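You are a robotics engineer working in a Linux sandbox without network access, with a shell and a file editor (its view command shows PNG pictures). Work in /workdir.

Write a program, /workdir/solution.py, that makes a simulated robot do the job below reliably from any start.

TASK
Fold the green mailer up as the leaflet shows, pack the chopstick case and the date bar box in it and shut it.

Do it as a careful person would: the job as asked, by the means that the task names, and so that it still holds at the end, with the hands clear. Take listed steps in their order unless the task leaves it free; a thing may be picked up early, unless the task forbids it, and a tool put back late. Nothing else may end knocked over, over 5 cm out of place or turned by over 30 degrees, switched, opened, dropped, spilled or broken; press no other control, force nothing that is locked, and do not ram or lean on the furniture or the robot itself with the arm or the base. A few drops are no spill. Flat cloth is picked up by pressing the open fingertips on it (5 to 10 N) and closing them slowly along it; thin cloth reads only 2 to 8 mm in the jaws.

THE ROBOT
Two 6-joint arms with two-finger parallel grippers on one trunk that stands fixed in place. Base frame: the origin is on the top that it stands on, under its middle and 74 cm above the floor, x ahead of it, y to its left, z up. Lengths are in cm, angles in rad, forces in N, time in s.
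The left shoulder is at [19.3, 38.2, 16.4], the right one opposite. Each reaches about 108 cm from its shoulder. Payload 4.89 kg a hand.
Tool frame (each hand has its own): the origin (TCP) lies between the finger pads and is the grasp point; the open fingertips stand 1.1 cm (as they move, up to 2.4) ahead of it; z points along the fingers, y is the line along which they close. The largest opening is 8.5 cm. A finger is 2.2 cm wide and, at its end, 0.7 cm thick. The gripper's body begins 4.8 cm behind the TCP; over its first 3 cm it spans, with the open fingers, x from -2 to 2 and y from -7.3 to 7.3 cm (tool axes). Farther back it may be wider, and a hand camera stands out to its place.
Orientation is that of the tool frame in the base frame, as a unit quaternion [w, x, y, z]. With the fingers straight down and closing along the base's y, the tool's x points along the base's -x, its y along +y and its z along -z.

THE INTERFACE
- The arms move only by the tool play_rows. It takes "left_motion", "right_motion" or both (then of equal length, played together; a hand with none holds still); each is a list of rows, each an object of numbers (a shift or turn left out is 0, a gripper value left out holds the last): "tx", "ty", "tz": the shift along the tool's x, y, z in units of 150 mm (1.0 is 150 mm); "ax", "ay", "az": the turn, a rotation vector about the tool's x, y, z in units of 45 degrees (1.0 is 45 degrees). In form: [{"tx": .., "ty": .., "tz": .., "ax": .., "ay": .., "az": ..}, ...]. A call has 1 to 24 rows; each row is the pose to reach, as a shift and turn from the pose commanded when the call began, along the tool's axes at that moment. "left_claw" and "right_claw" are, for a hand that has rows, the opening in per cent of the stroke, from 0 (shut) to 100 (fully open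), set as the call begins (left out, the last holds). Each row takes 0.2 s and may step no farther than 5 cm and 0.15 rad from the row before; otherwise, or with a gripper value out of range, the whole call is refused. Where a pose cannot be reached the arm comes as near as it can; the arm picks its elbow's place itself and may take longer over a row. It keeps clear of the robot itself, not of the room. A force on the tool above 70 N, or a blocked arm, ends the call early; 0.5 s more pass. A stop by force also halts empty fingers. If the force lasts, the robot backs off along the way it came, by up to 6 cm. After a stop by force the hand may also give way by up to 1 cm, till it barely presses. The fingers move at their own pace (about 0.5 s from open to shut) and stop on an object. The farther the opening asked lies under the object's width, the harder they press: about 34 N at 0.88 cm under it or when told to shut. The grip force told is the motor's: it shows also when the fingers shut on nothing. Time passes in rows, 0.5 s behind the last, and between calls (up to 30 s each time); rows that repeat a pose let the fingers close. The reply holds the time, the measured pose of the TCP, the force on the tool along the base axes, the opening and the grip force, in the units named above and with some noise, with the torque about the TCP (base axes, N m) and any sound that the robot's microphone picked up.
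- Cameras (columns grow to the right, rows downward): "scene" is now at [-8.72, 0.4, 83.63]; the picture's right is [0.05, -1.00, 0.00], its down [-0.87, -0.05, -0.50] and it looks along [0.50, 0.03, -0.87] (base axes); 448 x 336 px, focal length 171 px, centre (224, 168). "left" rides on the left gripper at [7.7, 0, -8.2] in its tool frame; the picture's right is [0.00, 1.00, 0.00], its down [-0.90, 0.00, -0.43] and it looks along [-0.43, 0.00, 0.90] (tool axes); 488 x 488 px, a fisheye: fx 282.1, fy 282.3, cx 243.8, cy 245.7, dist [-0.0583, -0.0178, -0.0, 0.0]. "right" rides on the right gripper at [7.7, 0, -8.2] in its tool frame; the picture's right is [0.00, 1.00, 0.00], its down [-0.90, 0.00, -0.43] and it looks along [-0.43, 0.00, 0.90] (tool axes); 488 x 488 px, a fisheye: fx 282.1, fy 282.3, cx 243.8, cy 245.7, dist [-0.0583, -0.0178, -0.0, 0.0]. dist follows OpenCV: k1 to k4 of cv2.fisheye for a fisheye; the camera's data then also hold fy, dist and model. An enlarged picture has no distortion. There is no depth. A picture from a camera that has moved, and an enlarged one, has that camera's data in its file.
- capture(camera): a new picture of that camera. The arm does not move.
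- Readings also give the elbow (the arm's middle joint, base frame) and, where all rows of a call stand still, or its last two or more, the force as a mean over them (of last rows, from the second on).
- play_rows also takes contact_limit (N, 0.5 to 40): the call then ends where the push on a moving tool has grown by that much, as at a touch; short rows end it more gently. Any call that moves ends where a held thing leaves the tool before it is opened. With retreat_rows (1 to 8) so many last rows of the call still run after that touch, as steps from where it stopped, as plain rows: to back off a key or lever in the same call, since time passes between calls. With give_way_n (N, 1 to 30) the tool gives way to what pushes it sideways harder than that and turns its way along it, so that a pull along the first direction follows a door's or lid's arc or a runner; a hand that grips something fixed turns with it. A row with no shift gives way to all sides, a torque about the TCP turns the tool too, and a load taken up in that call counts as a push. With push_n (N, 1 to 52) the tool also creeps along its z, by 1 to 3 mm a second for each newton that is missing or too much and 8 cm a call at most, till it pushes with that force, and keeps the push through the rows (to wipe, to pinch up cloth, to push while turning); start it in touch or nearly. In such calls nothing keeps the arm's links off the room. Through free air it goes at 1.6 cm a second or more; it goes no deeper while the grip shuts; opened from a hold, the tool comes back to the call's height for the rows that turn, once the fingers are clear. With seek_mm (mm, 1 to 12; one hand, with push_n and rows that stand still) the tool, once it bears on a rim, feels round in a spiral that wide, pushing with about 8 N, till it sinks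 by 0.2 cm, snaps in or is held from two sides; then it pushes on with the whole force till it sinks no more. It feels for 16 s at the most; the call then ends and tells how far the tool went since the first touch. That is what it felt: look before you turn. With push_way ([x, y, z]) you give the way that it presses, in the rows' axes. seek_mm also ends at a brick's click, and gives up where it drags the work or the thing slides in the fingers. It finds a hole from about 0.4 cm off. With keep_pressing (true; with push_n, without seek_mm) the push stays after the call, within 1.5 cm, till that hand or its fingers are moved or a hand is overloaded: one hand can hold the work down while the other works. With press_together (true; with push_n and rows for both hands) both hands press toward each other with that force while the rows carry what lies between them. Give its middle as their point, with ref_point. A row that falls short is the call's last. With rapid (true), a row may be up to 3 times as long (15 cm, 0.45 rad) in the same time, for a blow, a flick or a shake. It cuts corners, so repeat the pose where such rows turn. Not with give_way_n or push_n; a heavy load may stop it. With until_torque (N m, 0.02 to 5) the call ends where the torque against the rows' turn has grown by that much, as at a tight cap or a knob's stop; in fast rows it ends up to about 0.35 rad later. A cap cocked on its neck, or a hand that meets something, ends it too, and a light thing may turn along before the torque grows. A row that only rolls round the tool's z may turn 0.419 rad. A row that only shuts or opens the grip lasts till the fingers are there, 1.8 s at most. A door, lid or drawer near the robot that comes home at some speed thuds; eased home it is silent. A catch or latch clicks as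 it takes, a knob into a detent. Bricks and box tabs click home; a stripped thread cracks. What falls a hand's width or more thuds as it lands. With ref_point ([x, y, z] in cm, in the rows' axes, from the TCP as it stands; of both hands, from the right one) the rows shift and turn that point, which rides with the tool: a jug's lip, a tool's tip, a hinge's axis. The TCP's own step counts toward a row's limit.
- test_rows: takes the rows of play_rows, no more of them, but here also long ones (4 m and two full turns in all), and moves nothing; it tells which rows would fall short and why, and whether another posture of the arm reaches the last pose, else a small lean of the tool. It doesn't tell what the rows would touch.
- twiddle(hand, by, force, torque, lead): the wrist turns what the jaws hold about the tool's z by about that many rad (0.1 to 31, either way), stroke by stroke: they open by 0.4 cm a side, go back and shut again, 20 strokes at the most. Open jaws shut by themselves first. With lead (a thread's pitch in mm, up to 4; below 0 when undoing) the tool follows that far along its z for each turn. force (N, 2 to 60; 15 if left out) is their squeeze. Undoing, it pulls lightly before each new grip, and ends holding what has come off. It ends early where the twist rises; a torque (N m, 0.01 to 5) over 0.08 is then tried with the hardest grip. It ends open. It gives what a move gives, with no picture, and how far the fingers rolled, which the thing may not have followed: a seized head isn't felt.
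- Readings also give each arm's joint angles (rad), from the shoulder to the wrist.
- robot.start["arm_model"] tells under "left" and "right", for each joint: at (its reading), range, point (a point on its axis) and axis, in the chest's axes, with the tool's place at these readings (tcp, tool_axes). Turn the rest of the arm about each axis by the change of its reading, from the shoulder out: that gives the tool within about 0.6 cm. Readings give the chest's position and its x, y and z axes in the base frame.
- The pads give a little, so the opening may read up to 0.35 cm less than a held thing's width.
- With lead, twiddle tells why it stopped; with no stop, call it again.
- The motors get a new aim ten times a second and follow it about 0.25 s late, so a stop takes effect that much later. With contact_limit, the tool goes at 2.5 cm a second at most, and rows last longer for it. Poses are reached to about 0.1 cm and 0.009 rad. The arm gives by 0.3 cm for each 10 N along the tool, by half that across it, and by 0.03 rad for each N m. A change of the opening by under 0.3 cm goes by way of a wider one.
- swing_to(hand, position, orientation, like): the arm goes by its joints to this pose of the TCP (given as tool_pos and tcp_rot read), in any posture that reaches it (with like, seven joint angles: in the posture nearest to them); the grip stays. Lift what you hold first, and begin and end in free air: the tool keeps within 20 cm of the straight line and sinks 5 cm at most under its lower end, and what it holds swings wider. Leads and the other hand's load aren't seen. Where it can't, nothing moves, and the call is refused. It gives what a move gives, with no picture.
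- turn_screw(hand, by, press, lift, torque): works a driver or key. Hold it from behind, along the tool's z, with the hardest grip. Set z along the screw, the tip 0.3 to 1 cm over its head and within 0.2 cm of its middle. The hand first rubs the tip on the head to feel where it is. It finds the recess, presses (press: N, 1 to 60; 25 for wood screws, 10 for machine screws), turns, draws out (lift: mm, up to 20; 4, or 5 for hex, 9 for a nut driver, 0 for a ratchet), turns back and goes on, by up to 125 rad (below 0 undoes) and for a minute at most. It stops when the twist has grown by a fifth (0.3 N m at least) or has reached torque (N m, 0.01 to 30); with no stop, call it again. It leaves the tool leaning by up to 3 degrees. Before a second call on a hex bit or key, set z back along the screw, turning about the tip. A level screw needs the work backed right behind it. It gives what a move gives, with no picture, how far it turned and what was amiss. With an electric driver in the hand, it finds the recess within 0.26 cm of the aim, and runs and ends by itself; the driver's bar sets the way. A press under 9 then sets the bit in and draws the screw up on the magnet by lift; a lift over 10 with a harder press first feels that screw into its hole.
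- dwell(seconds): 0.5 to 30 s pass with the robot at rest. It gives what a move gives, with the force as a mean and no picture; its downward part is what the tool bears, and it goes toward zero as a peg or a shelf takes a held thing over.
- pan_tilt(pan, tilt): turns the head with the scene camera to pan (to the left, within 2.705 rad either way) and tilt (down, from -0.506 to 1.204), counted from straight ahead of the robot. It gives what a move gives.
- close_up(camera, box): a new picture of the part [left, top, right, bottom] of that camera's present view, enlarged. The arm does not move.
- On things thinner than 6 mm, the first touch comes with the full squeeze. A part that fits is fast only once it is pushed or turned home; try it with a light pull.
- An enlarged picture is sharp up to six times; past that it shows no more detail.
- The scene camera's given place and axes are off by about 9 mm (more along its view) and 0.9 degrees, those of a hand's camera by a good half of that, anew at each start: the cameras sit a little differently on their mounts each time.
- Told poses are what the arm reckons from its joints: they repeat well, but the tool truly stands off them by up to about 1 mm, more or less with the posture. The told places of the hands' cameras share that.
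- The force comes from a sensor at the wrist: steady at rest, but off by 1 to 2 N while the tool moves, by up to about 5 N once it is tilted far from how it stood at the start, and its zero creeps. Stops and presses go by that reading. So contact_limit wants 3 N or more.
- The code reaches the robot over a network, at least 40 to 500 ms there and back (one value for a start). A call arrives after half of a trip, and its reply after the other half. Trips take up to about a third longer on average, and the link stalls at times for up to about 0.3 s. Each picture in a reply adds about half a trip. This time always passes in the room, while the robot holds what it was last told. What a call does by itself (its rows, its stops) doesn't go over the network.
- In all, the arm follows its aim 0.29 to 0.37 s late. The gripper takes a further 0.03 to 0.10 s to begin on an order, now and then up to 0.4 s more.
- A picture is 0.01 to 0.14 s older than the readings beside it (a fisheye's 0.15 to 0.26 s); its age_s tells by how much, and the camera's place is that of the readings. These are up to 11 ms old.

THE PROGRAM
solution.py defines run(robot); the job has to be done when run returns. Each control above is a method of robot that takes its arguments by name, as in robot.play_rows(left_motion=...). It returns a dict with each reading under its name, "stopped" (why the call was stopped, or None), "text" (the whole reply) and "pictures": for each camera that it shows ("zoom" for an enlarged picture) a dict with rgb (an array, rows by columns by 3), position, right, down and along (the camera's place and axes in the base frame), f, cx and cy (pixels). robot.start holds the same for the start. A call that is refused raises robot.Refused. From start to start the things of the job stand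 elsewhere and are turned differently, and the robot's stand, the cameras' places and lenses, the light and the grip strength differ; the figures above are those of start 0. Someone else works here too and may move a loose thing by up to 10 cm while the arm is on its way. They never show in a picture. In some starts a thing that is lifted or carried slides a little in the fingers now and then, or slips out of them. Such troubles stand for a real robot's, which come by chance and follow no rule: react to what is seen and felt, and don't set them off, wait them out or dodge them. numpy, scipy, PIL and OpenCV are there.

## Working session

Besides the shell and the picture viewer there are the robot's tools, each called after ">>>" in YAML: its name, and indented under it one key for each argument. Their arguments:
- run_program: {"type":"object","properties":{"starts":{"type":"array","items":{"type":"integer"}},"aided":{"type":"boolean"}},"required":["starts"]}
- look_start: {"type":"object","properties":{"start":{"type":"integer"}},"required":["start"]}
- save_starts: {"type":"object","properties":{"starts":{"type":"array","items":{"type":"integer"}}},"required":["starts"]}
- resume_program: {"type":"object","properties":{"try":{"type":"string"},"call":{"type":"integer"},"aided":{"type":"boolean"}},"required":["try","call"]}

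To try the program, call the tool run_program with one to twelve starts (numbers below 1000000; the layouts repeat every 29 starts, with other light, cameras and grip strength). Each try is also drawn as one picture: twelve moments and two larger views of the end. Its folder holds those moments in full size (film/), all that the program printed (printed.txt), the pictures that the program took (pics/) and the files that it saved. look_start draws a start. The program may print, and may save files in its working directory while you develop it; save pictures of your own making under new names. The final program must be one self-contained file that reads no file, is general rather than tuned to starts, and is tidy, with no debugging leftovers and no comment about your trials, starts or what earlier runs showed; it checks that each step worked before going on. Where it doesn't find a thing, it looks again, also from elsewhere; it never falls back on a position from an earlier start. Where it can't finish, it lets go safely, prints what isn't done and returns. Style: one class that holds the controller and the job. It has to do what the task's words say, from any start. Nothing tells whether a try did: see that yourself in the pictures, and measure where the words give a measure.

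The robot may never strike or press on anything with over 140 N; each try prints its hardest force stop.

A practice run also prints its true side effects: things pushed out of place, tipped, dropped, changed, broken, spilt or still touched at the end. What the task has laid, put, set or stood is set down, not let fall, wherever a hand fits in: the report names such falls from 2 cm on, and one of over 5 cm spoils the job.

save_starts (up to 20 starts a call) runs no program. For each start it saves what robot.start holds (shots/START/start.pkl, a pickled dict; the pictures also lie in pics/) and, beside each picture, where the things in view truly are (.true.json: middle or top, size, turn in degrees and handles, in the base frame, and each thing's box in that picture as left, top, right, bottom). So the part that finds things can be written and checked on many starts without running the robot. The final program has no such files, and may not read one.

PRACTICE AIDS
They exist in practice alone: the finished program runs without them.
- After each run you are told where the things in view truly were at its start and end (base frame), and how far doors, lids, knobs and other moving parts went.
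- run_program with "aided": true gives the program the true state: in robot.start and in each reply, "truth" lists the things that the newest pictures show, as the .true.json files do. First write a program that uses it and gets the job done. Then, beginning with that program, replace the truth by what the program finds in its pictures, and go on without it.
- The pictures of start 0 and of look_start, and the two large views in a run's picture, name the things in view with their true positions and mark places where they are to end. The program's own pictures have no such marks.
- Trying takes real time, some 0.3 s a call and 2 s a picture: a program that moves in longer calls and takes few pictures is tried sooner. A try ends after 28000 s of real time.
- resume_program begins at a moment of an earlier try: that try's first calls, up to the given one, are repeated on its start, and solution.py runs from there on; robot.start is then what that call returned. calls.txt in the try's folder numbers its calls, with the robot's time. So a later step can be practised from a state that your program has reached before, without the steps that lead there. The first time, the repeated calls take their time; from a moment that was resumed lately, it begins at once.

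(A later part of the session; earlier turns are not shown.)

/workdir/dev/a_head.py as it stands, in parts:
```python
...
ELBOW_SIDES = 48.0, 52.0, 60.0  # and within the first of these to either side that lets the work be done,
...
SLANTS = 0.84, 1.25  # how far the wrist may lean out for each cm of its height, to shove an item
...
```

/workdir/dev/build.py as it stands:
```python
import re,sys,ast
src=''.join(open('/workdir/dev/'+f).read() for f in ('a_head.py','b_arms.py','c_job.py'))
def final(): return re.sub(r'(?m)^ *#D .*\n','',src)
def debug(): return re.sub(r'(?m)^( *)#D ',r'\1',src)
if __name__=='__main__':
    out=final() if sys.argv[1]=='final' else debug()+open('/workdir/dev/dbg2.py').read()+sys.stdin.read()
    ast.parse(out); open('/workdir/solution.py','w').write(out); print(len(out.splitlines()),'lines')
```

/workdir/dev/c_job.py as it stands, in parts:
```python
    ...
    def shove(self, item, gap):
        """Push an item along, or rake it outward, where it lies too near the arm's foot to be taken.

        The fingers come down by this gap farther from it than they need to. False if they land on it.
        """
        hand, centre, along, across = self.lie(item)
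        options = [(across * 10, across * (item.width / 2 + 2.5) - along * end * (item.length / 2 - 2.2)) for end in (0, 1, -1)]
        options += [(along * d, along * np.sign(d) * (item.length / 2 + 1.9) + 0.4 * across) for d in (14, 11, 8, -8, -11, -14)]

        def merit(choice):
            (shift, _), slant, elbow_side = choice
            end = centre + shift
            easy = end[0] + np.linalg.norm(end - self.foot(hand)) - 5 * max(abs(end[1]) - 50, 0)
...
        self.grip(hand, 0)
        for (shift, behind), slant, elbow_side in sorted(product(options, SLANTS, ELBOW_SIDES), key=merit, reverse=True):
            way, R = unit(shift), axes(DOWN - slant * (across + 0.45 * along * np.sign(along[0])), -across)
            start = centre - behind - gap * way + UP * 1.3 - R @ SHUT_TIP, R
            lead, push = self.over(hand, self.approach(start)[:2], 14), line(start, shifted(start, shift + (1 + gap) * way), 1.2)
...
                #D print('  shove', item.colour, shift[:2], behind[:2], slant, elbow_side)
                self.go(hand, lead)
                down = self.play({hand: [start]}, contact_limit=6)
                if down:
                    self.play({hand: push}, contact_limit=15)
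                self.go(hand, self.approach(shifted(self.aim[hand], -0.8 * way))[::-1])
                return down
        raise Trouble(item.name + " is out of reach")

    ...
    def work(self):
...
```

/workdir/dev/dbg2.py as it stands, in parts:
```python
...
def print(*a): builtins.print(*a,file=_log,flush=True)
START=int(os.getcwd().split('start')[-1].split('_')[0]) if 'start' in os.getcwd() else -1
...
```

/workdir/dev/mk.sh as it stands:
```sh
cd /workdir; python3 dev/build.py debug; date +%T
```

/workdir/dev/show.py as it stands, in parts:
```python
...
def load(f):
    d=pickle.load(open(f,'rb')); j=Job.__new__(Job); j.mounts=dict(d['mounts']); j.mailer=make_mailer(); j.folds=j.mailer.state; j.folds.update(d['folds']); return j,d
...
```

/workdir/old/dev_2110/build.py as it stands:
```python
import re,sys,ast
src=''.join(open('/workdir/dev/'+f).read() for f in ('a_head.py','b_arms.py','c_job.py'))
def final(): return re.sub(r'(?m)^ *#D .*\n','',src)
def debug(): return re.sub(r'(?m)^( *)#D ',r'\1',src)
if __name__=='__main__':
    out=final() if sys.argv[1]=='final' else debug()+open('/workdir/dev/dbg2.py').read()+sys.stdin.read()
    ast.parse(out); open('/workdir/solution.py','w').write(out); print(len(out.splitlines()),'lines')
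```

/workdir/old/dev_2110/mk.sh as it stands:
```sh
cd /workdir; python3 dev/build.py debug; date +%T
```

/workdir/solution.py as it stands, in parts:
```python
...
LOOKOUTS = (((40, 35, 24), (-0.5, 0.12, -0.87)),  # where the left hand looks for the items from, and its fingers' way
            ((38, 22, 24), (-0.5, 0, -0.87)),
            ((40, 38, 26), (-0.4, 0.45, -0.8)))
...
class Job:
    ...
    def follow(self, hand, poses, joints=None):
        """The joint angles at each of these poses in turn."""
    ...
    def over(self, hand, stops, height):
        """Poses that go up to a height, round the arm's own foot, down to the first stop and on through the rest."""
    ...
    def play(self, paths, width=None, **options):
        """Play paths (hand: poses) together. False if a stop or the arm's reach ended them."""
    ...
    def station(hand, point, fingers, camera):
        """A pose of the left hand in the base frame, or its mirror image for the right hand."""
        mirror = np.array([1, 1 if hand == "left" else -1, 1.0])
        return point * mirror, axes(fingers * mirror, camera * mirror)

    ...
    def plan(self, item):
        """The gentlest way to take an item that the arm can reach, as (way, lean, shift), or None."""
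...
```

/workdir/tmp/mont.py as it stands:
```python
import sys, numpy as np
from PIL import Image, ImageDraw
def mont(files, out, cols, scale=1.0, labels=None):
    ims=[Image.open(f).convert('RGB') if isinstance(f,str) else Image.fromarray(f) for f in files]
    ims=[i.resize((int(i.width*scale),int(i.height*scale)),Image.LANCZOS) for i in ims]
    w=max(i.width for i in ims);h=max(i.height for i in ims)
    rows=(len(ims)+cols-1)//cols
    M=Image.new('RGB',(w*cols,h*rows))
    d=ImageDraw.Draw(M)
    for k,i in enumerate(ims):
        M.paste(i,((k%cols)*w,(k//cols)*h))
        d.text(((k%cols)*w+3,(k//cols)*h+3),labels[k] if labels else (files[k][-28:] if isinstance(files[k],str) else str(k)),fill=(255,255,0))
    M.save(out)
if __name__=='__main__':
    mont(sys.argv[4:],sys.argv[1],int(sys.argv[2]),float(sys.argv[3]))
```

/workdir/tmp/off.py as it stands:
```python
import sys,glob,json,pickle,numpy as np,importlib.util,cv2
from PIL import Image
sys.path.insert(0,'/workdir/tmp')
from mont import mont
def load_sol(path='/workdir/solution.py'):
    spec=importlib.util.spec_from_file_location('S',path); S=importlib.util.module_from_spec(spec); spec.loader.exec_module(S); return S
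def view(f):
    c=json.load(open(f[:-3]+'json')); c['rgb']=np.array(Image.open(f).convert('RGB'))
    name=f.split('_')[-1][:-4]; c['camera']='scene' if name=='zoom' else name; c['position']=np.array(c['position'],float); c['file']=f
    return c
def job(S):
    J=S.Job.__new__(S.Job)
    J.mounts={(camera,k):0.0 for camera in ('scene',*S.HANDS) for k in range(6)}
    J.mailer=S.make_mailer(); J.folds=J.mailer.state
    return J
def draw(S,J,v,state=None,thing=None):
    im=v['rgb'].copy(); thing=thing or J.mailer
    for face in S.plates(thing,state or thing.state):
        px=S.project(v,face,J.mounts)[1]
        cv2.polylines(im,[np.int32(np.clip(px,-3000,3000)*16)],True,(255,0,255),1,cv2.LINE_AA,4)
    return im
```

```bash
cd /workdir && sed -i 's/across + 0.45 \* along/across + 0.43 * along/' dev/c_job.py && bash dev/mk.sh <<'E'
def main(b,robot):
    global SLANTS, ELBOW_SIDES
    if START in (2003,2008,2013,2014,2017): SLANTS=(1.25,)
    if START==2010: ELBOW_SIDES=(60.0,); SLANTS=(0.84,)
    b.keep=False; b.upto=1; b.work(); print('blocked',len(b.blocked))
E
```

```text
1473 lines
05:56:47
```

>>> run_program:
  starts: [2010,2003,2008,2013,2014,2017]
  aided: true

```text
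start 2010: the program ran to its end; ended at 69 s after 47 calls; force stops 0; side effects: none; picture: runs/065_start2010/film.png
truly, at the start (base frame, cm): green mailer middle [24.8, 11.2, 0.2], turned 94.0 degrees; chopstick case middle [8.2, -22.8, 1.0], turned -163.0 degrees; green mailer inside top [24.5, 11.2, 0.3], turned 94.0 degrees; date bar box middle [26.0, 46.2, 1.0], turned 144.0 degrees; green mailer front wall middle [34.5, 11.9, 0.2], turned to 0.0 degrees (shut 90.0, open 0.0); green mailer left front ear middle [35.4, -0.9, 0.2], turned to -0.0 degrees (shut 90.0, open 0.0); green mailer left outer wall middle [25.9, -2.5, 0.2], turned to 0.0 degrees (shut 90.0, open 0.0); green mailer left wall top middle [26.2, -6.1, 0.2], turned to 0.0 degrees (shut 90.0, open 0.0); green mailer right front ear middle [33.5, 24.7, 0.2], turned to -0.0 degrees (shut 90.0, open 0.0); green mailer left inner wall middle [26.4, -9.8, 0.2], turned to 0.0 degrees (shut 90.0, open 0.0); green mailer left back ear middle [16.2, -2.4, 0.2], turned to 0.0 degrees (shut 90.0, open 0.0); green mailer back wall middle [15.1, 10.5, 0.2], turned to -0.0 degrees (shut 90.0, open 0.0); green mailer right outer wall middle [23.8, 24.9, 0.2], turned to 0.0 degrees (shut 90.0, open 0.0); green mailer right wall top middle [23.5, 28.5, 0.2], turned to 0.0 degrees (shut 90.0, open 0.0); green mailer right back ear middle [14.3, 23.3, 0.2], turned to 0.0 degrees (shut 90.0, open 0.0); green mailer right inner wall middle [23.3, 32.1, 0.2], turned to 0.0 degrees (shut 90.0, open 0.0)
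truly, at the end (base frame, cm): green mailer middle [24.8, 11.2, 0.2], turned 94.0 degrees; chopstick case middle [29.3, -35.2, 1.0], turned -180.0 degrees; green mailer inside top [24.5, 11.2, 0.3], turned 94.0 degrees; date bar box middle [26.0, 46.2, 1.0], turned 144.0 degrees; green mailer right front ear middle [33.5, 24.7, 0.2], turned to -0.0 degrees (shut 90.0, open 0.0); green mailer left front ear middle [35.4, -0.9, 0.2], turned to -0.0 degrees (shut 90.0, open 0.0); green mailer left wall top middle [26.2, -6.1, 0.2], turned to 0.0 degrees (shut 90.0, open 0.0); green mailer left inner wall middle [26.4, -9.8, 0.2], turned to 0.0 degrees (shut 90.0, open 0.0); green mailer left outer wall middle [25.9, -2.5, 0.2], turned to 0.0 degrees (shut 90.0, open 0.0); green mailer right wall top middle [23.5, 28.5, 0.2], turned to 0.0 degrees (shut 90.0, open 0.0); green mailer right outer wall middle [23.8, 24.9, 0.2], turned to 0.0 degrees (shut 90.0, open 0.0); green mailer right inner wall middle [23.3, 32.1, 0.2], turned to 0.0 degrees (shut 90.0, open 0.0); green mailer front wall middle [34.5, 11.9, 0.2], turned to 0.0 degrees (shut 90.0, open 0.0); green mailer left back ear middle [16.2, -2.4, 0.2], turned to 0.0 degrees (shut 90.0, open 0.0); green mailer right back ear middle [14.3, 23.3, 0.2], turned to 0.0 degrees (shut 90.0, open 0.0); green mailer back wall middle [15.1, 10.5, 0.2], turned to -0.0 degrees (shut 90.0, open 0.0)
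truly, parts that move: green mailer front wall turns from 90 (shut) to 0 (open) degrees: 0 at the start, 0 to 0 on the way, 0 at the end; green mailer left front ear turns from 90 (shut) to 0 (open) degrees: -0 at the start, -0 to -0 on the way, -0 at the end; green mailer left outer wall turns from 90 (shut) to 0 (open) degrees: 0 at the start, 0 to 0 on the way, 0 at the end; green mailer left wall top turns from 90 (shut) to 0 (open) degrees: 0 at the start, 0 to 0 on the way, 0 at the end; green mailer right front ear turns from 90 (shut) to 0 (open) degrees: -0 at the start, -0 to -0 on the way, -0 at the end; green mailer left inner wall turns from 90 (shut) to 0 (open) degrees: 0 at the start, 0 to 0 on the way, 0 at the end; green mailer left back ear turns from 90 (shut) to 0 (open) degrees: 0 at the start, 0 to 0 on the way, 0 at the end; green mailer back wall turns from 90 (shut) to 0 (open) degrees: -0 at the start, -0 to -0 on the way, -0 at the end

start 2003: the program ran to its end; ended at 87 s after 66 calls; force stops 0; side effects: none; picture: runs/065_start2003/film.png
truly, at the start (base frame, cm): green mailer middle [24.6, -4.5, 0.2], turned 110.0 degrees; chopstick case middle [22.0, -38.6, 1.0], turned -6.0 degrees; green mailer inside top [24.2, -4.6, 0.3], turned 110.0 degrees; date bar box middle [8.9, 26.8, 1.0], turned 23.0 degrees
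truly, at the end (base frame, cm): green mailer middle [24.6, -4.5, 0.2], turned 110.0 degrees; chopstick case middle [22.0, -38.6, 1.0], turned -6.0 degrees; green mailer inside top [24.2, -4.6, 0.3], turned 110.0 degrees; date bar box middle [28.8, 35.0, 1.0], turned 0.0 degrees; green mailer left inner wall middle [31.6, -24.3, 0.2], turned to 0.0 degrees (shut 90.0, open 0.0); green mailer left front ear middle [37.9, -13.4, 0.2], turned to -0.0 degrees (shut 90.0, open 0.0); green mailer left wall top middle [30.4, -20.9, 0.2], turned to 0.0 degrees (shut 90.0, open 0.0); green mailer right front ear middle [29.3, 10.8, 0.2], turned to -0.0 degrees (shut 90.0, open 0.0); green mailer left outer wall middle [29.2, -17.4, 0.2], turned to 0.0 degrees (shut 90.0, open 0.0); green mailer front wall middle [33.7, -1.3, 0.2], turned to 0.0 degrees (shut 90.0, open 0.0); green mailer left back ear middle [19.8, -19.9, 0.2], turned to 0.0 degrees (shut 90.0, open 0.0); green mailer right outer wall middle [20.0, 8.4, 0.2], turned to 0.0 degrees (shut 90.0, open 0.0); green mailer right wall top middle [18.8, 11.9, 0.2], turned to 0.0 degrees (shut 90.0, open 0.0); green mailer right inner wall middle [17.5, 15.3, 0.2], turned to 0.0 degrees (shut 90.0, open 0.0); green mailer back wall middle [15.4, -7.8, 0.2], turned to -0.0 degrees (shut 90.0, open 0.0); green mailer left lid wing middle [10.2, -22.1, 0.2], turned to 0.0 degrees (shut 90.0, open 0.0)
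truly, parts that move: green mailer left inner wall turns from 90 (shut) to 0 (open) degrees: 0 at the start, 0 to 0 on the way, 0 at the end; green mailer left wall top turns from 90 (shut) to 0 (open) degrees: 0 at the start, 0 to 0 on the way, 0 at the end; green mailer left front ear turns from 90 (shut) to 0 (open) degrees: -0 at the start, -0 to -0 on the way, -0 at the end; green mailer left outer wall turns from 90 (shut) to 0 (open) degrees: 0 at the start, 0 to 0 on the way, 0 at the end; green mailer right front ear turns from 90 (shut) to 0 (open) degrees: -0 at the start, -0 to -0 on the way, -0 at the end; green mailer left back ear turns from 90 (shut) to 0 (open) degrees: 0 at the start, 0 to 0 on the way, 0 at the end; green mailer right inner wall turns from 90 (shut) to 0 (open) degrees: 0 at the start, 0 to 0 on the way, 0 at the end; green mailer right wall top turns from 90 (shut) to 0 (open) degrees: 0 at the start, 0 to 0 on the way, 0 at the end

start 2008: the program ran to its end; ended at 129 s after 79 calls; force stops 0; side effects: none; picture: runs/065_start2008/film.png
truly, at the start (base frame, cm): green mailer middle [21.1, -7.8, 0.2], turned 55.0 degrees; chopstick case middle [27.0, -36.6, 1.0], turned 98.0 degrees; green mailer inside top [20.8, -7.6, 0.3], turned 55.0 degrees; date bar box middle [1.8, 28.1, 1.0], turned 3.0 degrees
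truly, at the end (base frame, cm): green mailer middle [21.1, -7.8, 0.2], turned 55.0 degrees; chopstick case middle [28.9, -35.1, 1.0], turned 0.0 degrees; green mailer inside top [20.8, -7.6, 0.3], turned 55.0 degrees; date bar box middle [28.9, 35.0, 1.0], turned 0.0 degrees; green mailer right inner wall middle [33.1, 9.4, 0.2], turned to 0.0 degrees (shut 90.0, open 0.0); green mailer right wall top middle [31.0, 6.4, 0.2], turned to 0.0 degrees (shut 90.0, open 0.0); green mailer right outer wall middle [28.9, 3.4, 0.2], turned to 0.0 degrees (shut 90.0, open 0.0); green mailer right front ear middle [36.3, -2.8, 0.2], turned to -0.0 degrees (shut 90.0, open 0.0); green mailer front wall middle [29.1, -13.4, 0.2], turned to 0.0 degrees (shut 90.0, open 0.0); green mailer left front ear middle [21.6, -23.9, 0.2], turned to -0.0 degrees (shut 90.0, open 0.0); green mailer right back ear middle [20.5, 8.2, 0.2], turned to 0.0 degrees (shut 90.0, open 0.0); green mailer left outer wall middle [13.2, -19.1, 0.2], turned to 0.0 degrees (shut 90.0, open 0.0); green mailer right lid wing middle [11.8, 12.9, 0.2], turned to 0.0 degrees (shut 90.0, open 0.0); green mailer left wall top middle [11.1, -22.1, 0.2], turned to 0.0 degrees (shut 90.0, open 0.0); green mailer back wall middle [13.1, -2.3, 0.2], turned to -0.0 degrees (shut 90.0, open 0.0); green mailer left inner wall middle [9.1, -25.1, 0.2], turned to 0.0 degrees (shut 90.0, open 0.0)
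truly, parts that move: green mailer front wall turns from 90 (shut) to 0 (open) degrees: 0 at the start, 0 to 0 on the way, 0 at the end; green mailer left front ear turns from 90 (shut) to 0 (open) degrees: -0 at the start, -0 to -0 on the way, -0 at the end; green mailer right inner wall turns from 90 (shut) to 0 (open) degrees: 0 at the start, 0 to 0 on the way, 0 at the end; green mailer right wall top turns from 90 (shut) to 0 (open) degrees: 0 at the start, 0 to 0 on the way, 0 at the end; green mailer right front ear turns from 90 (shut) to 0 (open) degrees: -0 at the start, -0 to -0 on the way, -0 at the end; green mailer right outer wall turns from 90 (shut) to 0 (open) degrees: 0 at the start, 0 to 0 on the way, 0 at the end; green mailer right back ear turns from 90 (shut) to 0 (open) degrees: 0 at the start, 0 to 0 on the way, 0 at the end; green mailer left outer wall turns from 90 (shut) to 0 (open) degrees: 0 at the start, 0 to 0 on the way, 0 at the end

start 2013: the program ran to its end; ended at 88 s after 66 calls; force stops 0; side effects: none; picture: runs/065_start2013/film.png
truly, at the start (base frame, cm): green mailer middle [24.9, 0.6, 0.2], turned 83.0 degrees; chopstick case middle [3.7, -27.5, 1.0], turned 166.0 degrees; green mailer inside top [24.5, 0.7, 0.3], turned 83.0 degrees; date bar box middle [29.0, 41.9, 1.0], turned 20.0 degrees
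truly, at the end (base frame, cm): green mailer middle [24.9, 0.6, 0.2], turned 83.0 degrees; chopstick case middle [28.9, -35.0, 1.0], turned 180.0 degrees; green mailer inside top [24.5, 0.7, 0.3], turned 83.0 degrees; date bar box middle [29.0, 41.9, 1.0], turned 20.0 degrees; green mailer right front ear middle [36.0, 12.2, 0.2], turned to -0.0 degrees (shut 90.0, open 0.0); green mailer left front ear middle [32.8, -13.3, 0.2], turned to -0.0 degrees (shut 90.0, open 0.0); green mailer right inner wall middle [27.4, 21.5, 0.2], turned to 0.0 degrees (shut 90.0, open 0.0); green mailer right wall top middle [27.0, 17.9, 0.2], turned to 0.0 degrees (shut 90.0, open 0.0); green mailer right outer wall middle [26.5, 14.2, 0.2], turned to 0.0 degrees (shut 90.0, open 0.0); green mailer left wall top middle [22.7, -16.6, 0.2], turned to 0.0 degrees (shut 90.0, open 0.0); green mailer left outer wall middle [23.2, -13.0, 0.2], turned to 0.0 degrees (shut 90.0, open 0.0); green mailer left inner wall middle [22.3, -20.2, 0.2], turned to 0.0 degrees (shut 90.0, open 0.0); green mailer front wall middle [34.5, -0.6, 0.2], turned to 0.0 degrees (shut 90.0, open 0.0); green mailer right back ear middle [16.9, 14.6, 0.2], turned to 0.0 degrees (shut 90.0, open 0.0); green mailer left back ear middle [13.7, -11.0, 0.2], turned to 0.0 degrees (shut 90.0, open 0.0); green mailer back wall middle [15.2, 1.8, 0.2], turned to -0.0 degrees (shut 90.0, open 0.0)
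truly, parts that move: green mailer right inner wall turns from 90 (shut) to 0 (open) degrees: 0 at the start, 0 to 0 on the way, 0 at the end; green mailer right front ear turns from 90 (shut) to 0 (open) degrees: -0 at the start, -0 to -0 on the way, -0 at the end; green mailer left front ear turns from 90 (shut) to 0 (open) degrees: -0 at the start, -0 to -0 on the way, -0 at the end; green mailer right wall top turns from 90 (shut) to 0 (open) degrees: 0 at the start, 0 to 0 on the way, 0 at the end; green mailer right outer wall turns from 90 (shut) to 0 (open) degrees: 0 at the start, 0 to 0 on the way, 0 at the end; green mailer left inner wall turns from 90 (shut) to 0 (open) degrees: 0 at the start, 0 to 0 on the way, 0 at the end; green mailer left wall top turns from 90 (shut) to 0 (open) degrees: 0 at the start, 0 to 0 on the way, 0 at the end; green mailer left outer wall turns from 90 (shut) to 0 (open) degrees: 0 at the start, 0 to 0 on the way, 0 at the end

start 2014: the program ran to its end; ended at 92 s after 68 calls; force stops 0; side effects: none; picture: runs/065_start2014/film.png
truly, at the start (base frame, cm): green mailer middle [26.2, 4.2, 0.2], turned 107.0 degrees; chopstick case middle [20.8, -36.7, 1.0], turned 30.0 degrees; green mailer inside top [25.8, 4.1, 0.3], turned 107.0 degrees; date bar box middle [4.8, 26.1, 1.0], turned 28.0 degrees
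truly, at the end (base frame, cm): green mailer middle [26.2, 4.2, 0.2], turned 107.0 degrees; chopstick case middle [20.8, -36.7, 1.0], turned 30.0 degrees; green mailer inside top [25.8, 4.1, 0.3], turned 107.0 degrees; date bar box middle [28.9, 42.6, 1.0], turned 40.0 degrees; green mailer left front ear middle [39.1, -5.3, 0.2], turned to -0.0 degrees (shut 90.0, open 0.0); green mailer left inner wall middle [32.3, -15.9, 0.2], turned to 0.0 degrees (shut 90.0, open 0.0); green mailer left wall top middle [31.2, -12.4, 0.2], turned to 0.0 degrees (shut 90.0, open 0.0); green mailer right front ear middle [31.6, 19.4, 0.2], turned to -0.0 degrees (shut 90.0, open 0.0); green mailer left outer wall middle [30.2, -8.9, 0.2], turned to 0.0 degrees (shut 90.0, open 0.0); green mailer front wall middle [35.5, 7.1, 0.2], turned to 0.0 degrees (shut 90.0, open 0.0); green mailer right outer wall middle [22.2, 17.3, 0.2], turned to 0.0 degrees (shut 90.0, open 0.0); green mailer right wall top middle [21.1, 20.9, 0.2], turned to 0.0 degrees (shut 90.0, open 0.0); green mailer left back ear middle [20.7, -10.9, 0.2], turned to 0.0 degrees (shut 90.0, open 0.0); green mailer right inner wall middle [20.0, 24.3, 0.2], turned to 0.0 degrees (shut 90.0, open 0.0); green mailer back wall middle [16.8, 1.4, 0.2], turned to -0.0 degrees (shut 90.0, open 0.0); green mailer right back ear middle [13.2, 13.7, 0.2], turned to 0.0 degrees (shut 90.0, open 0.0)
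truly, parts that move: green mailer right front ear turns from 90 (shut) to 0 (open) degrees: -0 at the start, -0 to -0 on the way, -0 at the end; green mailer left inner wall turns from 90 (shut) to 0 (open) degrees: 0 at the start, 0 to 0 on the way, 0 at the end; green mailer left wall top turns from 90 (shut) to 0 (open) degrees: 0 at the start, 0 to 0 on the way, 0 at the end; green mailer right inner wall turns from 90 (shut) to 0 (open) degrees: 0 at the start, 0 to 0 on the way, 0 at the end; green mailer right wall top turns from 90 (shut) to 0 (open) degrees: 0 at the start, 0 to 0 on the way, 0 at the end; green mailer right outer wall turns from 90 (shut) to 0 (open) degrees: 0 at the start, 0 to 0 on the way, 0 at the end; green mailer front wall turns from 90 (shut) to 0 (open) degrees: 0 at the start, 0 to 0 on the way, 0 at the end; green mailer left outer wall turns from 90 (shut) to 0 (open) degrees: 0 at the start, 0 to 0 on the way, 0 at the end

start 2017: the program ran to its end; ended at 72 s after 48 calls; force stops 0; side effects: none; picture: runs/065_start2017/film.png
truly, at the start (base frame, cm): green mailer middle [21.5, 2.3, 0.2], turned 72.0 degrees; chopstick case middle [13.5, -28.6, 1.0], turned -35.0 degrees; green mailer inside top [21.1, 2.4, 0.3], turned 72.0 degrees; date bar box middle [32.9, 35.9, 1.0], turned 33.0 degrees; green mailer right front ear middle [34.7, 11.4, 0.2], turned to -0.0 degrees (shut 90.0, open 0.0); green mailer right inner wall middle [28.1, 22.2, 0.2], turned to 0.0 degrees (shut 90.0, open 0.0); green mailer front wall middle [30.8, -0.8, 0.2], turned to 0.0 degrees (shut 90.0, open 0.0); green mailer right wall top middle [27.0, 18.8, 0.2], turned to 0.0 degrees (shut 90.0, open 0.0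); green mailer left front ear middle [26.6, -13.0, 0.2], turned to -0.0 degrees (shut 90.0, open 0.0); green mailer right outer wall middle [25.8, 15.3, 0.2], turned to 0.0 degrees (shut 90.0, open 0.0)
truly, at the end (base frame, cm): green mailer middle [21.5, 2.3, 0.2], turned 72.0 degrees; chopstick case middle [25.3, -37.2, 1.0], turned -37.0 degrees; green mailer inside top [21.1, 2.4, 0.3], turned 72.0 degrees; date bar box middle [32.9, 35.9, 1.0], turned 33.0 degrees; green mailer right front ear middle [34.7, 11.4, 0.2], turned to -0.0 degrees (shut 90.0, open 0.0); green mailer right inner wall middle [28.1, 22.2, 0.2], turned to 0.0 degrees (shut 90.0, open 0.0); green mailer right wall top middle [27.0, 18.8, 0.2], turned to 0.0 degrees (shut 90.0, open 0.0); green mailer left front ear middle [26.6, -13.0, 0.2], turned to -0.0 degrees (shut 90.0, open 0.0); green mailer right outer wall middle [25.8, 15.3, 0.2], turned to 0.0 degrees (shut 90.0, open 0.0); green mailer front wall middle [30.8, -0.8, 0.2], turned to 0.0 degrees (shut 90.0, open 0.0); green mailer left outer wall middle [17.2, -10.7, 0.2], turned to 0.0 degrees (shut 90.0, open 0.0); green mailer right back ear middle [16.4, 17.5, 0.2], turned to 0.0 degrees (shut 90.0, open 0.0); green mailer left wall top middle [16.1, -14.2, 0.2], turned to 0.0 degrees (shut 90.0, open 0.0); green mailer left inner wall middle [14.9, -17.7, 0.2], turned to 0.0 degrees (shut 90.0, open 0.0); green mailer back wall middle [12.3, 5.3, 0.2], turned to -0.0 degrees (shut 90.0, open 0.0); green mailer left back ear middle [8.3, -6.9, 0.2], turned to 0.0 degrees (shut 90.0, open 0.0)
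truly, parts that move: green mailer right front ear turns from 90 (shut) to 0 (open) degrees: -0 at the start, -0 to -0 on the way, -0 at the end; green mailer right inner wall turns from 90 (shut) to 0 (open) degrees: 0 at the start, 0 to 0 on the way, 0 at the end; green mailer front wall turns from 90 (shut) to 0 (open) degrees: 0 at the start, 0 to 0 on the way, 0 at the end; green mailer right wall top turns from 90 (shut) to 0 (open) degrees: 0 at the start, 0 to 0 on the way, 0 at the end; green mailer left front ear turns from 90 (shut) to 0 (open) degrees: -0 at the start, -0 to -0 on the way, -0 at the end; green mailer right outer wall turns from 90 (shut) to 0 (open) degrees: 0 at the start, 0 to 0 on the way, 0 at the end; green mailer right back ear turns from 90 (shut) to 0 (open) degrees: 0 at the start, 0 to 0 on the way, 0 at the end; green mailer left inner wall turns from 90 (shut) to 0 (open) degrees: 0 at the start, 0 to 0 on the way, 0 at the end
```

```bash
cd /workdir; for d in $(ls -d runs/065_*); do echo "== $d"; grep -v "^LOOK" $d/log.txt | cut -c1-120; done
```

```text
== runs/065_start2003
-- 0 done t=17.2
ITEM2 t=29 yellow find 1.00 8.9 26.6 25 err -0.03 -0.19 1.5 [(17, 0), (37, 0), (0, 0)]
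  shove yellow [12.74  5.81] [6.67 2.6 ] 1.25 48.0
ITEM3 t=53 yellow find 1.00 21.8 33.5 33 err -0.09 -0.07 0.7 [(42, 1), (36, 0), (0, 0)]
  plan yellow left [0.84 0.54] 40 1 48.0
ITEM4 t=59 yellow hover 1.00 22.0 33.8 33 err 0.06 0.17 0.6 [(36, 0)]
ITEM5 t=72 yellow find 1.00 28.9 34.8 0 err 0.10 -0.23 0.1 [(27, 4), (49, 0), (0, 0)]
  plan yellow left [1. 0.] 25 0 48.0
ITEM6 t=76 red find 1.00 21.9 -38.7 174 err -0.13 -0.11 0.3 [(22, 1), (0, 0), (42, 0)]
  plan red right [ 0.99 -0.1 ] 25 0 48.0
-- 1 done t=86.3
blocked 0
END t=86
== runs/065_start2008
-- 0 done t=19.4
ITEM2 t=32 yellow find 1.00 1.9 28.1 3 err 0.08 0.05 0.4 [(27, 0), (28, 10), (0, 0)]
  shove yellow [13.98  0.83] [7.16 0.03] 1.25 48.0
ITEM3 t=61 yellow find 1.00 16.7 29.7 8 err -0.04 0.21 -0.2 [(10, 0), (49, 0), (0, 0)]
  plan yellow left [0.99 0.14] 40 1 48.0
ITEM4 t=69 yellow hover 1.00 16.8 29.6 8 err 0.07 0.10 0.2 [(35, 0)]
ITEM5 t=83 yellow find 1.00 28.9 35.0 0 err -0.05 -0.03 0.4 [(28, 1), (49, 0), (0, 0)]
  plan yellow left [1.   0.01] 25 0 48.0
ITEM6 t=90 red find 1.00 26.9 -36.6 98 err -0.06 0.02 0.4 [(42, 0), (0, 0), (42, 0)]
  plan red right [-0.15  0.99] 25 1 48.0
ITEM7 t=99 red hover 1.00 27.0 -36.6 98 err -0.05 0.02 0.3 [(27, 0)]
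ITEM8 t=116 red find 1.00 29.0 -35.0 0 err 0.11 0.12 0.3 [(42, 0), (0, 0), (60, 0)]
  plan red right [1.   0.01] 25 0 48.0
-- 1 done t=127.9
blocked 0
END t=128
== runs/065_start2010
-- 0 done t=19.2
ITEM2 t=31 yellow find 1.00 26.0 46.0 144 err 0.05 -0.24 -0.1 [(21, 5), (45, 0), (0, 0)]
  plan yellow left [ 0.81 -0.59] 25 0 60.0
ITEM3 t=36 red find 1.00 8.2 -22.5 16 err 0.03 0.31 -0.5 [(42, 0), (0, 0), (42, 0)]
  plan red right [0.96 0.28] 25 1 60.0
ITEM4 t=43 red hover 1.00 7.9 -22.8 17 err -0.28 0.03 -0.5 [(34, 0)]
ITEM5 t=58 red find 1.00 29.4 -35.0 0 err 0.09 0.21 0.1 [(41, 0), (0, 0), (63, 0)]
  plan red right [1. 0.] 25 0 60.0
-- 1 done t=68.6
blocked 0
END t=69
== runs/065_start2013
-- 0 done t=16.9
ITEM2 t=28 yellow find 1.00 28.8 41.9 20 err -0.21 -0.03 0.2 [(35, 0), (41, 0), (0, 0)]
  plan yellow left [0.94 0.35] 25 0 48.0
ITEM3 t=34 red find 1.00 3.3 -27.4 167 err -0.39 0.09 0.6 [(21, 0), (0, 0), (48, 9)]
  shove red [13.62 -3.23] [ 8.75 -1.67] 1.25 48.0
ITEM4 t=59 red find 1.00 17.4 -31.1 164 err -0.25 0.05 -0.4 [(13, 0), (0, 0), (44, 0)]
  plan red right [ 0.96 -0.28] 40 1 48.0
ITEM5 t=65 red hover 1.00 17.7 -31.2 164 err 0.06 -0.00 -0.4 [(35, 0)]
ITEM6 t=78 red find 1.00 28.9 -34.9 -0 err 0.02 0.12 -0.2 [(37, 0), (0, 0), (63, 0)]
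  plan red right [ 1. -0.] 25 0 48.0
-- 1 done t=88.2
blocked 0
END t=88
== runs/065_start2014
-- 0 done t=17.3
ITEM2 t=29 yellow find 1.00 4.7 26.0 29 err -0.14 -0.11 0.9 [(25, 0), (34, 0), (0, 0)]
  shove yellow [12.25  6.77] [6.45 3.11] 1.25 48.0
ITEM3 t=53 yellow find 1.00 17.1 33.6 35 err -0.17 -0.17 -0.2 [(4, 0), (36, 0), (0, 0)]
  shove yellow [11.49  8.  ] [6.1  3.76] 1.25 48.0
ITEM4 t=77 yellow find 1.00 28.8 42.4 41 err -0.15 -0.18 0.8 [(62, 0), (36, 0), (0, 0)]
  plan yellow left [0.76 0.65] 25 0 48.0
ITEM5 t=82 red find 1.00 20.6 -36.8 30 err -0.17 -0.08 -0.3 [(22, 0), (0, 0), (40, 0)]
  plan red right [0.87 0.5 ] 25 0 48.0
-- 1 done t=92.0
blocked 0
END t=92
== runs/065_start2017
-- 0 done t=18.2
ITEM2 t=30 yellow find 1.00 32.9 36.0 33 err -0.05 0.12 0.3 [(7, 51), (37, 0), (0, 0)]
  plan yellow left [0.84 0.55] 25 0 48.0
ITEM3 t=36 red find 1.00 13.3 -28.5 145 err -0.20 0.11 0.2 [(12, 0), (0, 0), (42, 0)]
  shove red [11.5  -7.99] [ 7.54 -4.75] 1.25 48.0
ITEM4 t=60 red find 1.00 25.2 -37.2 143 err -0.12 -0.01 -0.4 [(60, 0), (0, 0), (46, 0)]
  plan red right [ 0.79 -0.61] 25 0 48.0
-- 1 done t=71.3
blocked 0
END t=71
```

```bash
cd /workdir && (echo "RESUME=$(cat runs/065_start2010/state_0.txt)"; cat <<'E'
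def main(b,robot):
    global ELBOW_SIDES
    ELBOW_SIDES=(60.0,)
    b.keep=False; b.upto=1; b.work(); print('blocked',len(b.blocked))
E
) | bash dev/mk.sh
```

```text
1473 lines
06:01:30
```

>>> resume_program:
  try: "060_start2010"
  call: 49

```text
start 2010: the program ran to its end; ended at 115 s after 34 calls; force stops 0; side effects: none; picture: runs/066_start2010/film.png
truly, at the start (base frame, cm): green mailer middle [24.8, 11.2, 0.2], turned 94.0 degrees; chopstick case middle [8.2, -22.8, 1.0], turned -163.0 degrees; green mailer inside top [24.5, 11.2, 0.3], turned 94.0 degrees; date bar box middle [26.0, 46.2, 1.0], turned 144.0 degrees; green mailer front wall middle [34.5, 11.9, 0.2], turned to 0.0 degrees (shut 90.0, open 0.0); green mailer left front ear middle [35.4, -0.9, 0.2], turned to -0.0 degrees (shut 90.0, open 0.0); green mailer left outer wall middle [25.9, -2.5, 0.2], turned to 0.0 degrees (shut 90.0, open 0.0); green mailer left wall top middle [26.2, -6.1, 0.2], turned to 0.0 degrees (shut 90.0, open 0.0); green mailer right front ear middle [33.5, 24.7, 0.2], turned to -0.0 degrees (shut 90.0, open 0.0); green mailer left inner wall middle [26.4, -9.8, 0.2], turned to 0.0 degrees (shut 90.0, open 0.0); green mailer left back ear middle [16.2, -2.4, 0.2], turned to 0.0 degrees (shut 90.0, open 0.0); green mailer back wall middle [15.1, 10.5, 0.2], turned to -0.0 degrees (shut 90.0, open 0.0); green mailer right outer wall middle [23.8, 24.9, 0.2], turned to 0.0 degrees (shut 90.0, open 0.0); green mailer right wall top middle [23.5, 28.5, 0.2], turned to 0.0 degrees (shut 90.0, open 0.0); green mailer right back ear middle [14.3, 23.3, 0.2], turned to 0.0 degrees (shut 90.0, open 0.0); green mailer right inner wall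 middle [23.3, 32.1, 0.2], turned to 0.0 degrees (shut 90.0, open 0.0)
truly, at the end (base frame, cm): green mailer middle [24.8, 11.2, 0.2], turned 94.0 degrees; chopstick case middle [29.3, -35.2, 1.0], turned -179.0 degrees; green mailer inside top [24.5, 11.2, 0.3], turned 94.0 degrees; date bar box middle [26.0, 46.2, 1.0], turned 144.0 degrees; green mailer left front ear middle [35.4, -0.9, 0.2], turned to -0.0 degrees (shut 90.0, open 0.0); green mailer right front ear middle [33.5, 24.7, 0.2], turned to -0.0 degrees (shut 90.0, open 0.0); green mailer left wall top middle [26.2, -6.1, 0.2], turned to 0.0 degrees (shut 90.0, open 0.0); green mailer left inner wall middle [26.4, -9.8, 0.2], turned to 0.0 degrees (shut 90.0, open 0.0); green mailer left outer wall middle [25.9, -2.5, 0.2], turned to 0.0 degrees (shut 90.0, open 0.0); green mailer right wall top middle [23.5, 28.5, 0.2], turned to 0.0 degrees (shut 90.0, open 0.0); green mailer right outer wall middle [23.8, 24.9, 0.2], turned to 0.0 degrees (shut 90.0, open 0.0); green mailer right inner wall middle [23.3, 32.1, 0.2], turned to 0.0 degrees (shut 90.0, open 0.0); green mailer front wall middle [34.5, 11.9, 0.2], turned to 0.0 degrees (shut 90.0, open 0.0); green mailer left back ear middle [16.2, -2.4, 0.2], turned to 0.0 degrees (shut 90.0, open 0.0); green mailer right back ear middle [14.3, 23.3, 0.2], turned to 0.0 degrees (shut 90.0, open 0.0); green mailer back wall middle [15.1, 10.5, 0.2], turned to -0.0 degrees (shut 90.0, open 0.0)
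truly, parts that move: green mailer front wall turns from 90 (shut) to 0 (open) degrees: 0 at the start, 0 to 0 on the way, 0 at the end; green mailer left front ear turns from 90 (shut) to 0 (open) degrees: -0 at the start, -0 to -0 on the way, -0 at the end; green mailer left outer wall turns from 90 (shut) to 0 (open) degrees: 0 at the start, 0 to 0 on the way, 0 at the end; green mailer left wall top turns from 90 (shut) to 0 (open) degrees: 0 at the start, 0 to 0 on the way, 0 at the end; green mailer right front ear turns from 90 (shut) to 0 (open) degrees: -0 at the start, -0 to -0 on the way, -0 at the end; green mailer left inner wall turns from 90 (shut) to 0 (open) degrees: 0 at the start, 0 to 0 on the way, 0 at the end; green mailer left back ear turns from 90 (shut) to 0 (open) degrees: 0 at the start, 0 to 0 on the way, 0 at the end; green mailer back wall turns from 90 (shut) to 0 (open) degrees: -0 at the start, -0 to -0 on the way, -0 at the end
```

```bash
cd /workdir && grep -v "^LOOK" $(ls -d runs/*_start2010 | tail -1)/log.txt | cut -c1-140; (echo "RESUME=$(cat runs/065_start2010/state_0.txt)"; cat <<'E'
def main(b,robot):
    b.keep=False; b.upto=1; b.work(); print('blocked',len(b.blocked))
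E
) | bash dev/mk.sh
```

```text
ITEM1 t=74 yellow find 1.00 26.1 46.0 144  [(21, 4), (43, 0), (0, 0)]
  plan yellow left [ 0.81 -0.59] 25 0 60.0
ITEM2 t=80 red find 1.00 0.4 -23.8 59  [(44, 0), (0, 0), (28, 7)]
  plan red right [0.52 0.85] 25 0 60.0
  !! the right forearm leant on something, up to 18 N 
ITEM3 t=88 red hover 1.00 0.2 -24.2 59  [(37, 0)]
  !! the right forearm leant on something, up to 63 N 
  !! the right forearm leant on something, up to 60 N 
ITEM4 t=104 red find 1.00 29.3 -35.1 1  [(41, 0), (0, 0), (63, 0)]
  plan red right [1.   0.01] 25 0 60.0
-- 1 done t=114.4
blocked 0
END t=114
1471 lines
06:04:31
```

>>> resume_program:
  try: "060_start2010"
  call: 31

```text
start 2010: the program ran to its end; ended at 118 s after 61 calls; force stops 0; side effects: none; picture: runs/067_start2010/film.png
truly, at the start (base frame, cm): green mailer middle [24.8, 11.2, 0.2], turned 94.0 degrees; chopstick case middle [8.2, -22.8, 1.0], turned -163.0 degrees; green mailer inside top [24.5, 11.2, 0.3], turned 94.0 degrees; date bar box middle [26.0, 46.2, 1.0], turned 144.0 degrees; green mailer front wall middle [34.5, 11.9, 0.2], turned to 0.0 degrees (shut 90.0, open 0.0); green mailer left front ear middle [35.4, -0.9, 0.2], turned to -0.0 degrees (shut 90.0, open 0.0); green mailer left outer wall middle [25.9, -2.5, 0.2], turned to 0.0 degrees (shut 90.0, open 0.0); green mailer left wall top middle [26.2, -6.1, 0.2], turned to 0.0 degrees (shut 90.0, open 0.0); green mailer right front ear middle [33.5, 24.7, 0.2], turned to -0.0 degrees (shut 90.0, open 0.0); green mailer left inner wall middle [26.4, -9.8, 0.2], turned to 0.0 degrees (shut 90.0, open 0.0); green mailer left back ear middle [16.2, -2.4, 0.2], turned to 0.0 degrees (shut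 90.0, open 0.0); green mailer back wall middle [15.1, 10.5, 0.2], turned to -0.0 degrees (shut 90.0, open 0.0); green mailer right outer wall middle [23.8, 24.9, 0.2], turned to 0.0 degrees (shut 90.0, open 0.0); green mailer right wall top middle [23.5, 28.5, 0.2], turned to 0.0 degrees (shut 90.0, open 0.0); green mailer right back ear middle [14.3, 23.3, 0.2], turned to 0.0 degrees (shut 90.0, open 0.0); green mailer right inner wall middle [23.3, 32.1, 0.2], turned to 0.0 degrees (shut 90.0, open 0.0)
truly, at the end (base frame, cm): green mailer middle [24.8, 11.2, 0.2], turned 94.0 degrees; chopstick case middle [29.0, -35.1, 1.0], turned -180.0 degrees; green mailer inside top [24.5, 11.2, 0.3], turned 94.0 degrees; date bar box middle [26.0, 46.2, 1.0], turned 144.0 degrees; green mailer left front ear middle [35.4, -0.9, 0.2], turned to -0.0 degrees (shut 90.0, open 0.0); green mailer right front ear middle [33.5, 24.7, 0.2], turned to -0.0 degrees (shut 90.0, open 0.0); green mailer left wall top middle [26.2, -6.1, 0.2], turned to 0.0 degrees (shut 90.0, open 0.0); green mailer left inner wall middle [26.4, -9.8, 0.2], turned to 0.0 degrees (shut 90.0, open 0.0); green mailer left outer wall middle [25.9, -2.5, 0.2], turned to 0.0 degrees (shut 90.0, open 0.0); green mailer right wall top middle [23.5, 28.5, 0.2], turned to 0.0 degrees (shut 90.0, open 0.0); green mailer right outer wall middle [23.8, 24.9, 0.2], turned to 0.0 degrees (shut 90.0, open 0.0); green mailer right inner wall middle [23.3, 32.1, 0.2], turned to 0.0 degrees (shut 90.0, open 0.0); green mailer front wall middle [34.5, 11.9, 0.2], turned to 0.0 degrees (shut 90.0, open 0.0); green mailer left back ear middle [16.2, -2.4, 0.2], turned to 0.0 degrees (shut 90.0, open 0.0); green mailer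 right back ear middle [14.3, 23.3, 0.2], turned to 0.0 degrees (shut 90.0, open 0.0); green mailer back wall middle [15.1, 10.5, 0.2], turned to -0.0 degrees (shut 90.0, open 0.0)
truly, parts that move: green mailer front wall turns from 90 (shut) to 0 (open) degrees: 0 at the start, 0 to 0 on the way, 0 at the end; green mailer left front ear turns from 90 (shut) to 0 (open) degrees: -0 at the start, -0 to -0 on the way, -0 at the end; green mailer left outer wall turns from 90 (shut) to 0 (open) degrees: 0 at the start, 0 to 0 on the way, 0 at the end; green mailer left wall top turns from 90 (shut) to 0 (open) degrees: 0 at the start, 0 to 0 on the way, 0 at the end; green mailer right front ear turns from 90 (shut) to 0 (open) degrees: -0 at the start, -0 to -0 on the way, -0 at the end; green mailer left inner wall turns from 90 (shut) to 0 (open) degrees: 0 at the start, 0 to 0 on the way, 0 at the end; green mailer left back ear turns from 90 (shut) to 0 (open) degrees: 0 at the start, 0 to 0 on the way, 0 at the end; green mailer back wall turns from 90 (shut) to 0 (open) degrees: -0 at the start, -0 to -0 on the way, -0 at the end
```

```bash
cd /workdir && grep -v "^LOOK" $(ls -d runs/*_start2010 | tail -1)/log.txt | cut -c1-140
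```

```text
ITEM1 t=48 yellow find 1.00 26.1 46.0 144  [(21, 4), (47, 0), (0, 0)]
  plan yellow left [ 0.81 -0.59] 25 0 48.0
ITEM2 t=54 red find 0.96 3.6 -28.6 18  [(25, 1), (0, 0), (31, 5)]
  shove red [-3.04  9.53] [-5.85  2.54] 0.84 52.0
ITEM3 t=82 red find 1.00 0.4 -23.8 59  [(44, 0), (0, 0), (29, 7)]
  plan red right [0.51 0.86] 40 1 48.0
ITEM4 t=90 red hover 1.00 0.3 -24.2 60  [(34, 0)]
ITEM5 t=106 red find 1.00 29.1 -35.0 -0  [(42, 0), (0, 0), (63, 0)]
  plan red right [ 1. -0.] 25 0 48.0
-- 1 done t=116.8
blocked 0
END t=117
```

```bash
cd /workdir && python3 dev/build.py final && diff tmp/final_055.py solution.py; cp solution.py tmp/final_068.py; python3 -m pyflakes solution.py 2>&1 | head; awk 'length>140' solution.py | wc -l; cat > tmp/blk.py <<'E'
exec(open('/workdir/tmp/off.py').read())
S=load_sol(); S.ELBOW_SIDES=(60.0,)
st=pickle.load(open(glob.glob('shots/9/start.pkl')[0],'rb'))
class R:
    start=st
    def test_rows(s,**k): return {'text':'ok'}
    def play_rows(s,**k):
        return {**J.reply,'stopped':'stopped in row 16 (right hand): the arm was blocked (forearm on something outside); the commanded pose is now the measured one','right_joint angles':[1.072, -0.342, 0.0, 2.571, 1.791, 1.569, 0.04]}
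J=S.Job(R()); J.folds.update(x=25,y=11,yaw=94); J.reply=dict(J.reply); J.grip=lambda *a:None
for h in S.HANDS:
    path=J.over(h,[J.station(h,np.array(S.LOOKOUTS[0][0],float),np.array(S.LOOKOUTS[0][1]),-S.U)],24)
    J.reply[h+'_joint angles']=J.follow(h,path)[-1]; J.aim[h]=path[-1]
J.case.state.update(x=0.36,y=-23.86,yaw=58.7)
print('before',J.plan(J.case)); reply,aim=J.reply,dict(J.aim)
print(J.play({'right':[J.aim['right']]}),len(J.blocked)); J.reply,J.aim=reply,aim
print('after',J.plan(J.case))
E
python3 tmp/blk.py
```

```text
1362 lines
7a8
> from itertools import product
25,26c26,28
< ELBOW_BACK = -21.0  # the elbows stay ahead of this, clear of the wall behind
< SIDE_ROOM = 60.0  # and the wrists within this to either side
---
> ELBOW_BACK = -21.0  # a wall may stand behind or beside the table: the elbows stay ahead of this,
> ELBOW_SIDES = 48.0, 52.0, 60.0  # and within the first of these to either side that lets the work be done,
> WRIST_SIDE = 60.0  # and the wrists within this, unless the work itself lies farther out
33a36
> SLANTS = 0.84, 1.25  # how far the wrist may lean out for each cm of its height, to shove an item
253a257
>         self.blocked = []  # postures in which an arm has met something
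373a378,379
>                 if stopped and "(%s hand): the arm was blocked" % hand in stopped:
>                     self.blocked.append(self.forward(hand, self.reply[hand + "_joint angles"])[2])
443,444c449,450
<     def within_reach(self, hand, path):
<         """Whether the arm can follow these poses, clear of itself, the mailer and the wall behind."""
---
>     def within_reach(self, hand, path, elbow_side):
>         """Whether the arm can follow these poses, clear of itself, the mailer and the walls."""
449c455,459
<             if links[3, 0] < ELBOW_BACK or abs(links[:, 1]).max() > max(SIDE_ROOM, abs(p[1]) + 10) or abs(joints[6]) > ROLL_RANGE + 0.08:
---
>             if links[3, 0] < ELBOW_BACK or abs(links[3, 1]) > max(elbow_side, abs(p[1]) + 3):
>                 return False
>             if abs(links[4:, 1]).max() > max(WRIST_SIDE, abs(p[1]) + 10) or abs(joints[6]) > ROLL_RANGE + 0.08:
>                 return False
>             if any(abs(links - posture).max() < 4 for posture in self.blocked):
662c672
<         outward = unit(centre - self.foot(hand))
---
>         outward = unit(centre - self.foot(hand)) + 0.5 * U
664c674
<         return hand, centre, along * np.sign(along @ (outward + 0.5 * U)), across * np.sign(across @ outward)
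---
>         return hand, centre, along * np.sign(along @ outward), across * np.sign(across @ outward)
688,693c698,703
<         for lean, shift in ((PACK_LEAN, 0), (25, 1), (12, 1), (40, 1), (50, 1)):
<             for way in (along, -along):
<                 pose = self.grasp(item, way, lean, shift)
<                 nearer = shifted(pose, 0.8 * unit(self.foot(hand) - centre))
<                 if way[0] * sin(lean) > -0.22 and self.within_reach(hand, self.over(hand, self.approach(pose), 14) + [nearer]):
<                     return way, lean, shift
---
>         styles = (PACK_LEAN, 0), (25, 1), (12, 1), (40, 1), (50, 1)
>         for elbow_side, (lean, shift), way in product(ELBOW_SIDES, styles, (along, -along)):
>             pose = self.grasp(item, way, lean, shift)
>             path = self.over(hand, self.approach(pose), 14) + [shifted(pose, 0.8 * unit(self.foot(hand) - centre))]
>             if way[0] * sin(lean) > -0.22 and self.within_reach(hand, path, elbow_side):
>                 return way, lean, shift
702d711
<         R = axes(DOWN - 0.84 * across - 0.36 * along * np.sign(along[0]), -across)
706,707c715,717
<         def merit(option):
<             end = centre + option[0]
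---
>         def merit(choice):
>             (shift, _), slant, elbow_side = choice
>             end = centre + shift
709c719
<             return easy + 10 * min(self.room(item, end, along), 0.5)
---
>             return easy + 10 * min(self.room(item, end, along), 0.5) - 12 * slant - elbow_side
711,712c721,722
<         for shift, behind in sorted(options, key=merit, reverse=True):
<             way = unit(shift)
---
>         for (shift, behind), slant, elbow_side in sorted(product(options, SLANTS, ELBOW_SIDES), key=merit, reverse=True):
>             way, R = unit(shift), axes(DOWN - slant * (across + 0.43 * along * np.sign(along[0])), -across)
715c725
<             if shift[0] > -4 and self.within_reach(hand, lead + [start] + push):
---
>             if shift[0] > -4 and self.within_reach(hand, lead + [start] + push, elbow_side):
python3.13: No module named pyflakes
0
before (array([0.51951911, 0.85445883, 0.        ]), 25, 0)
False 1
after (array([0.51951911, 0.85445883, 0.        ]), 40, 1)
```

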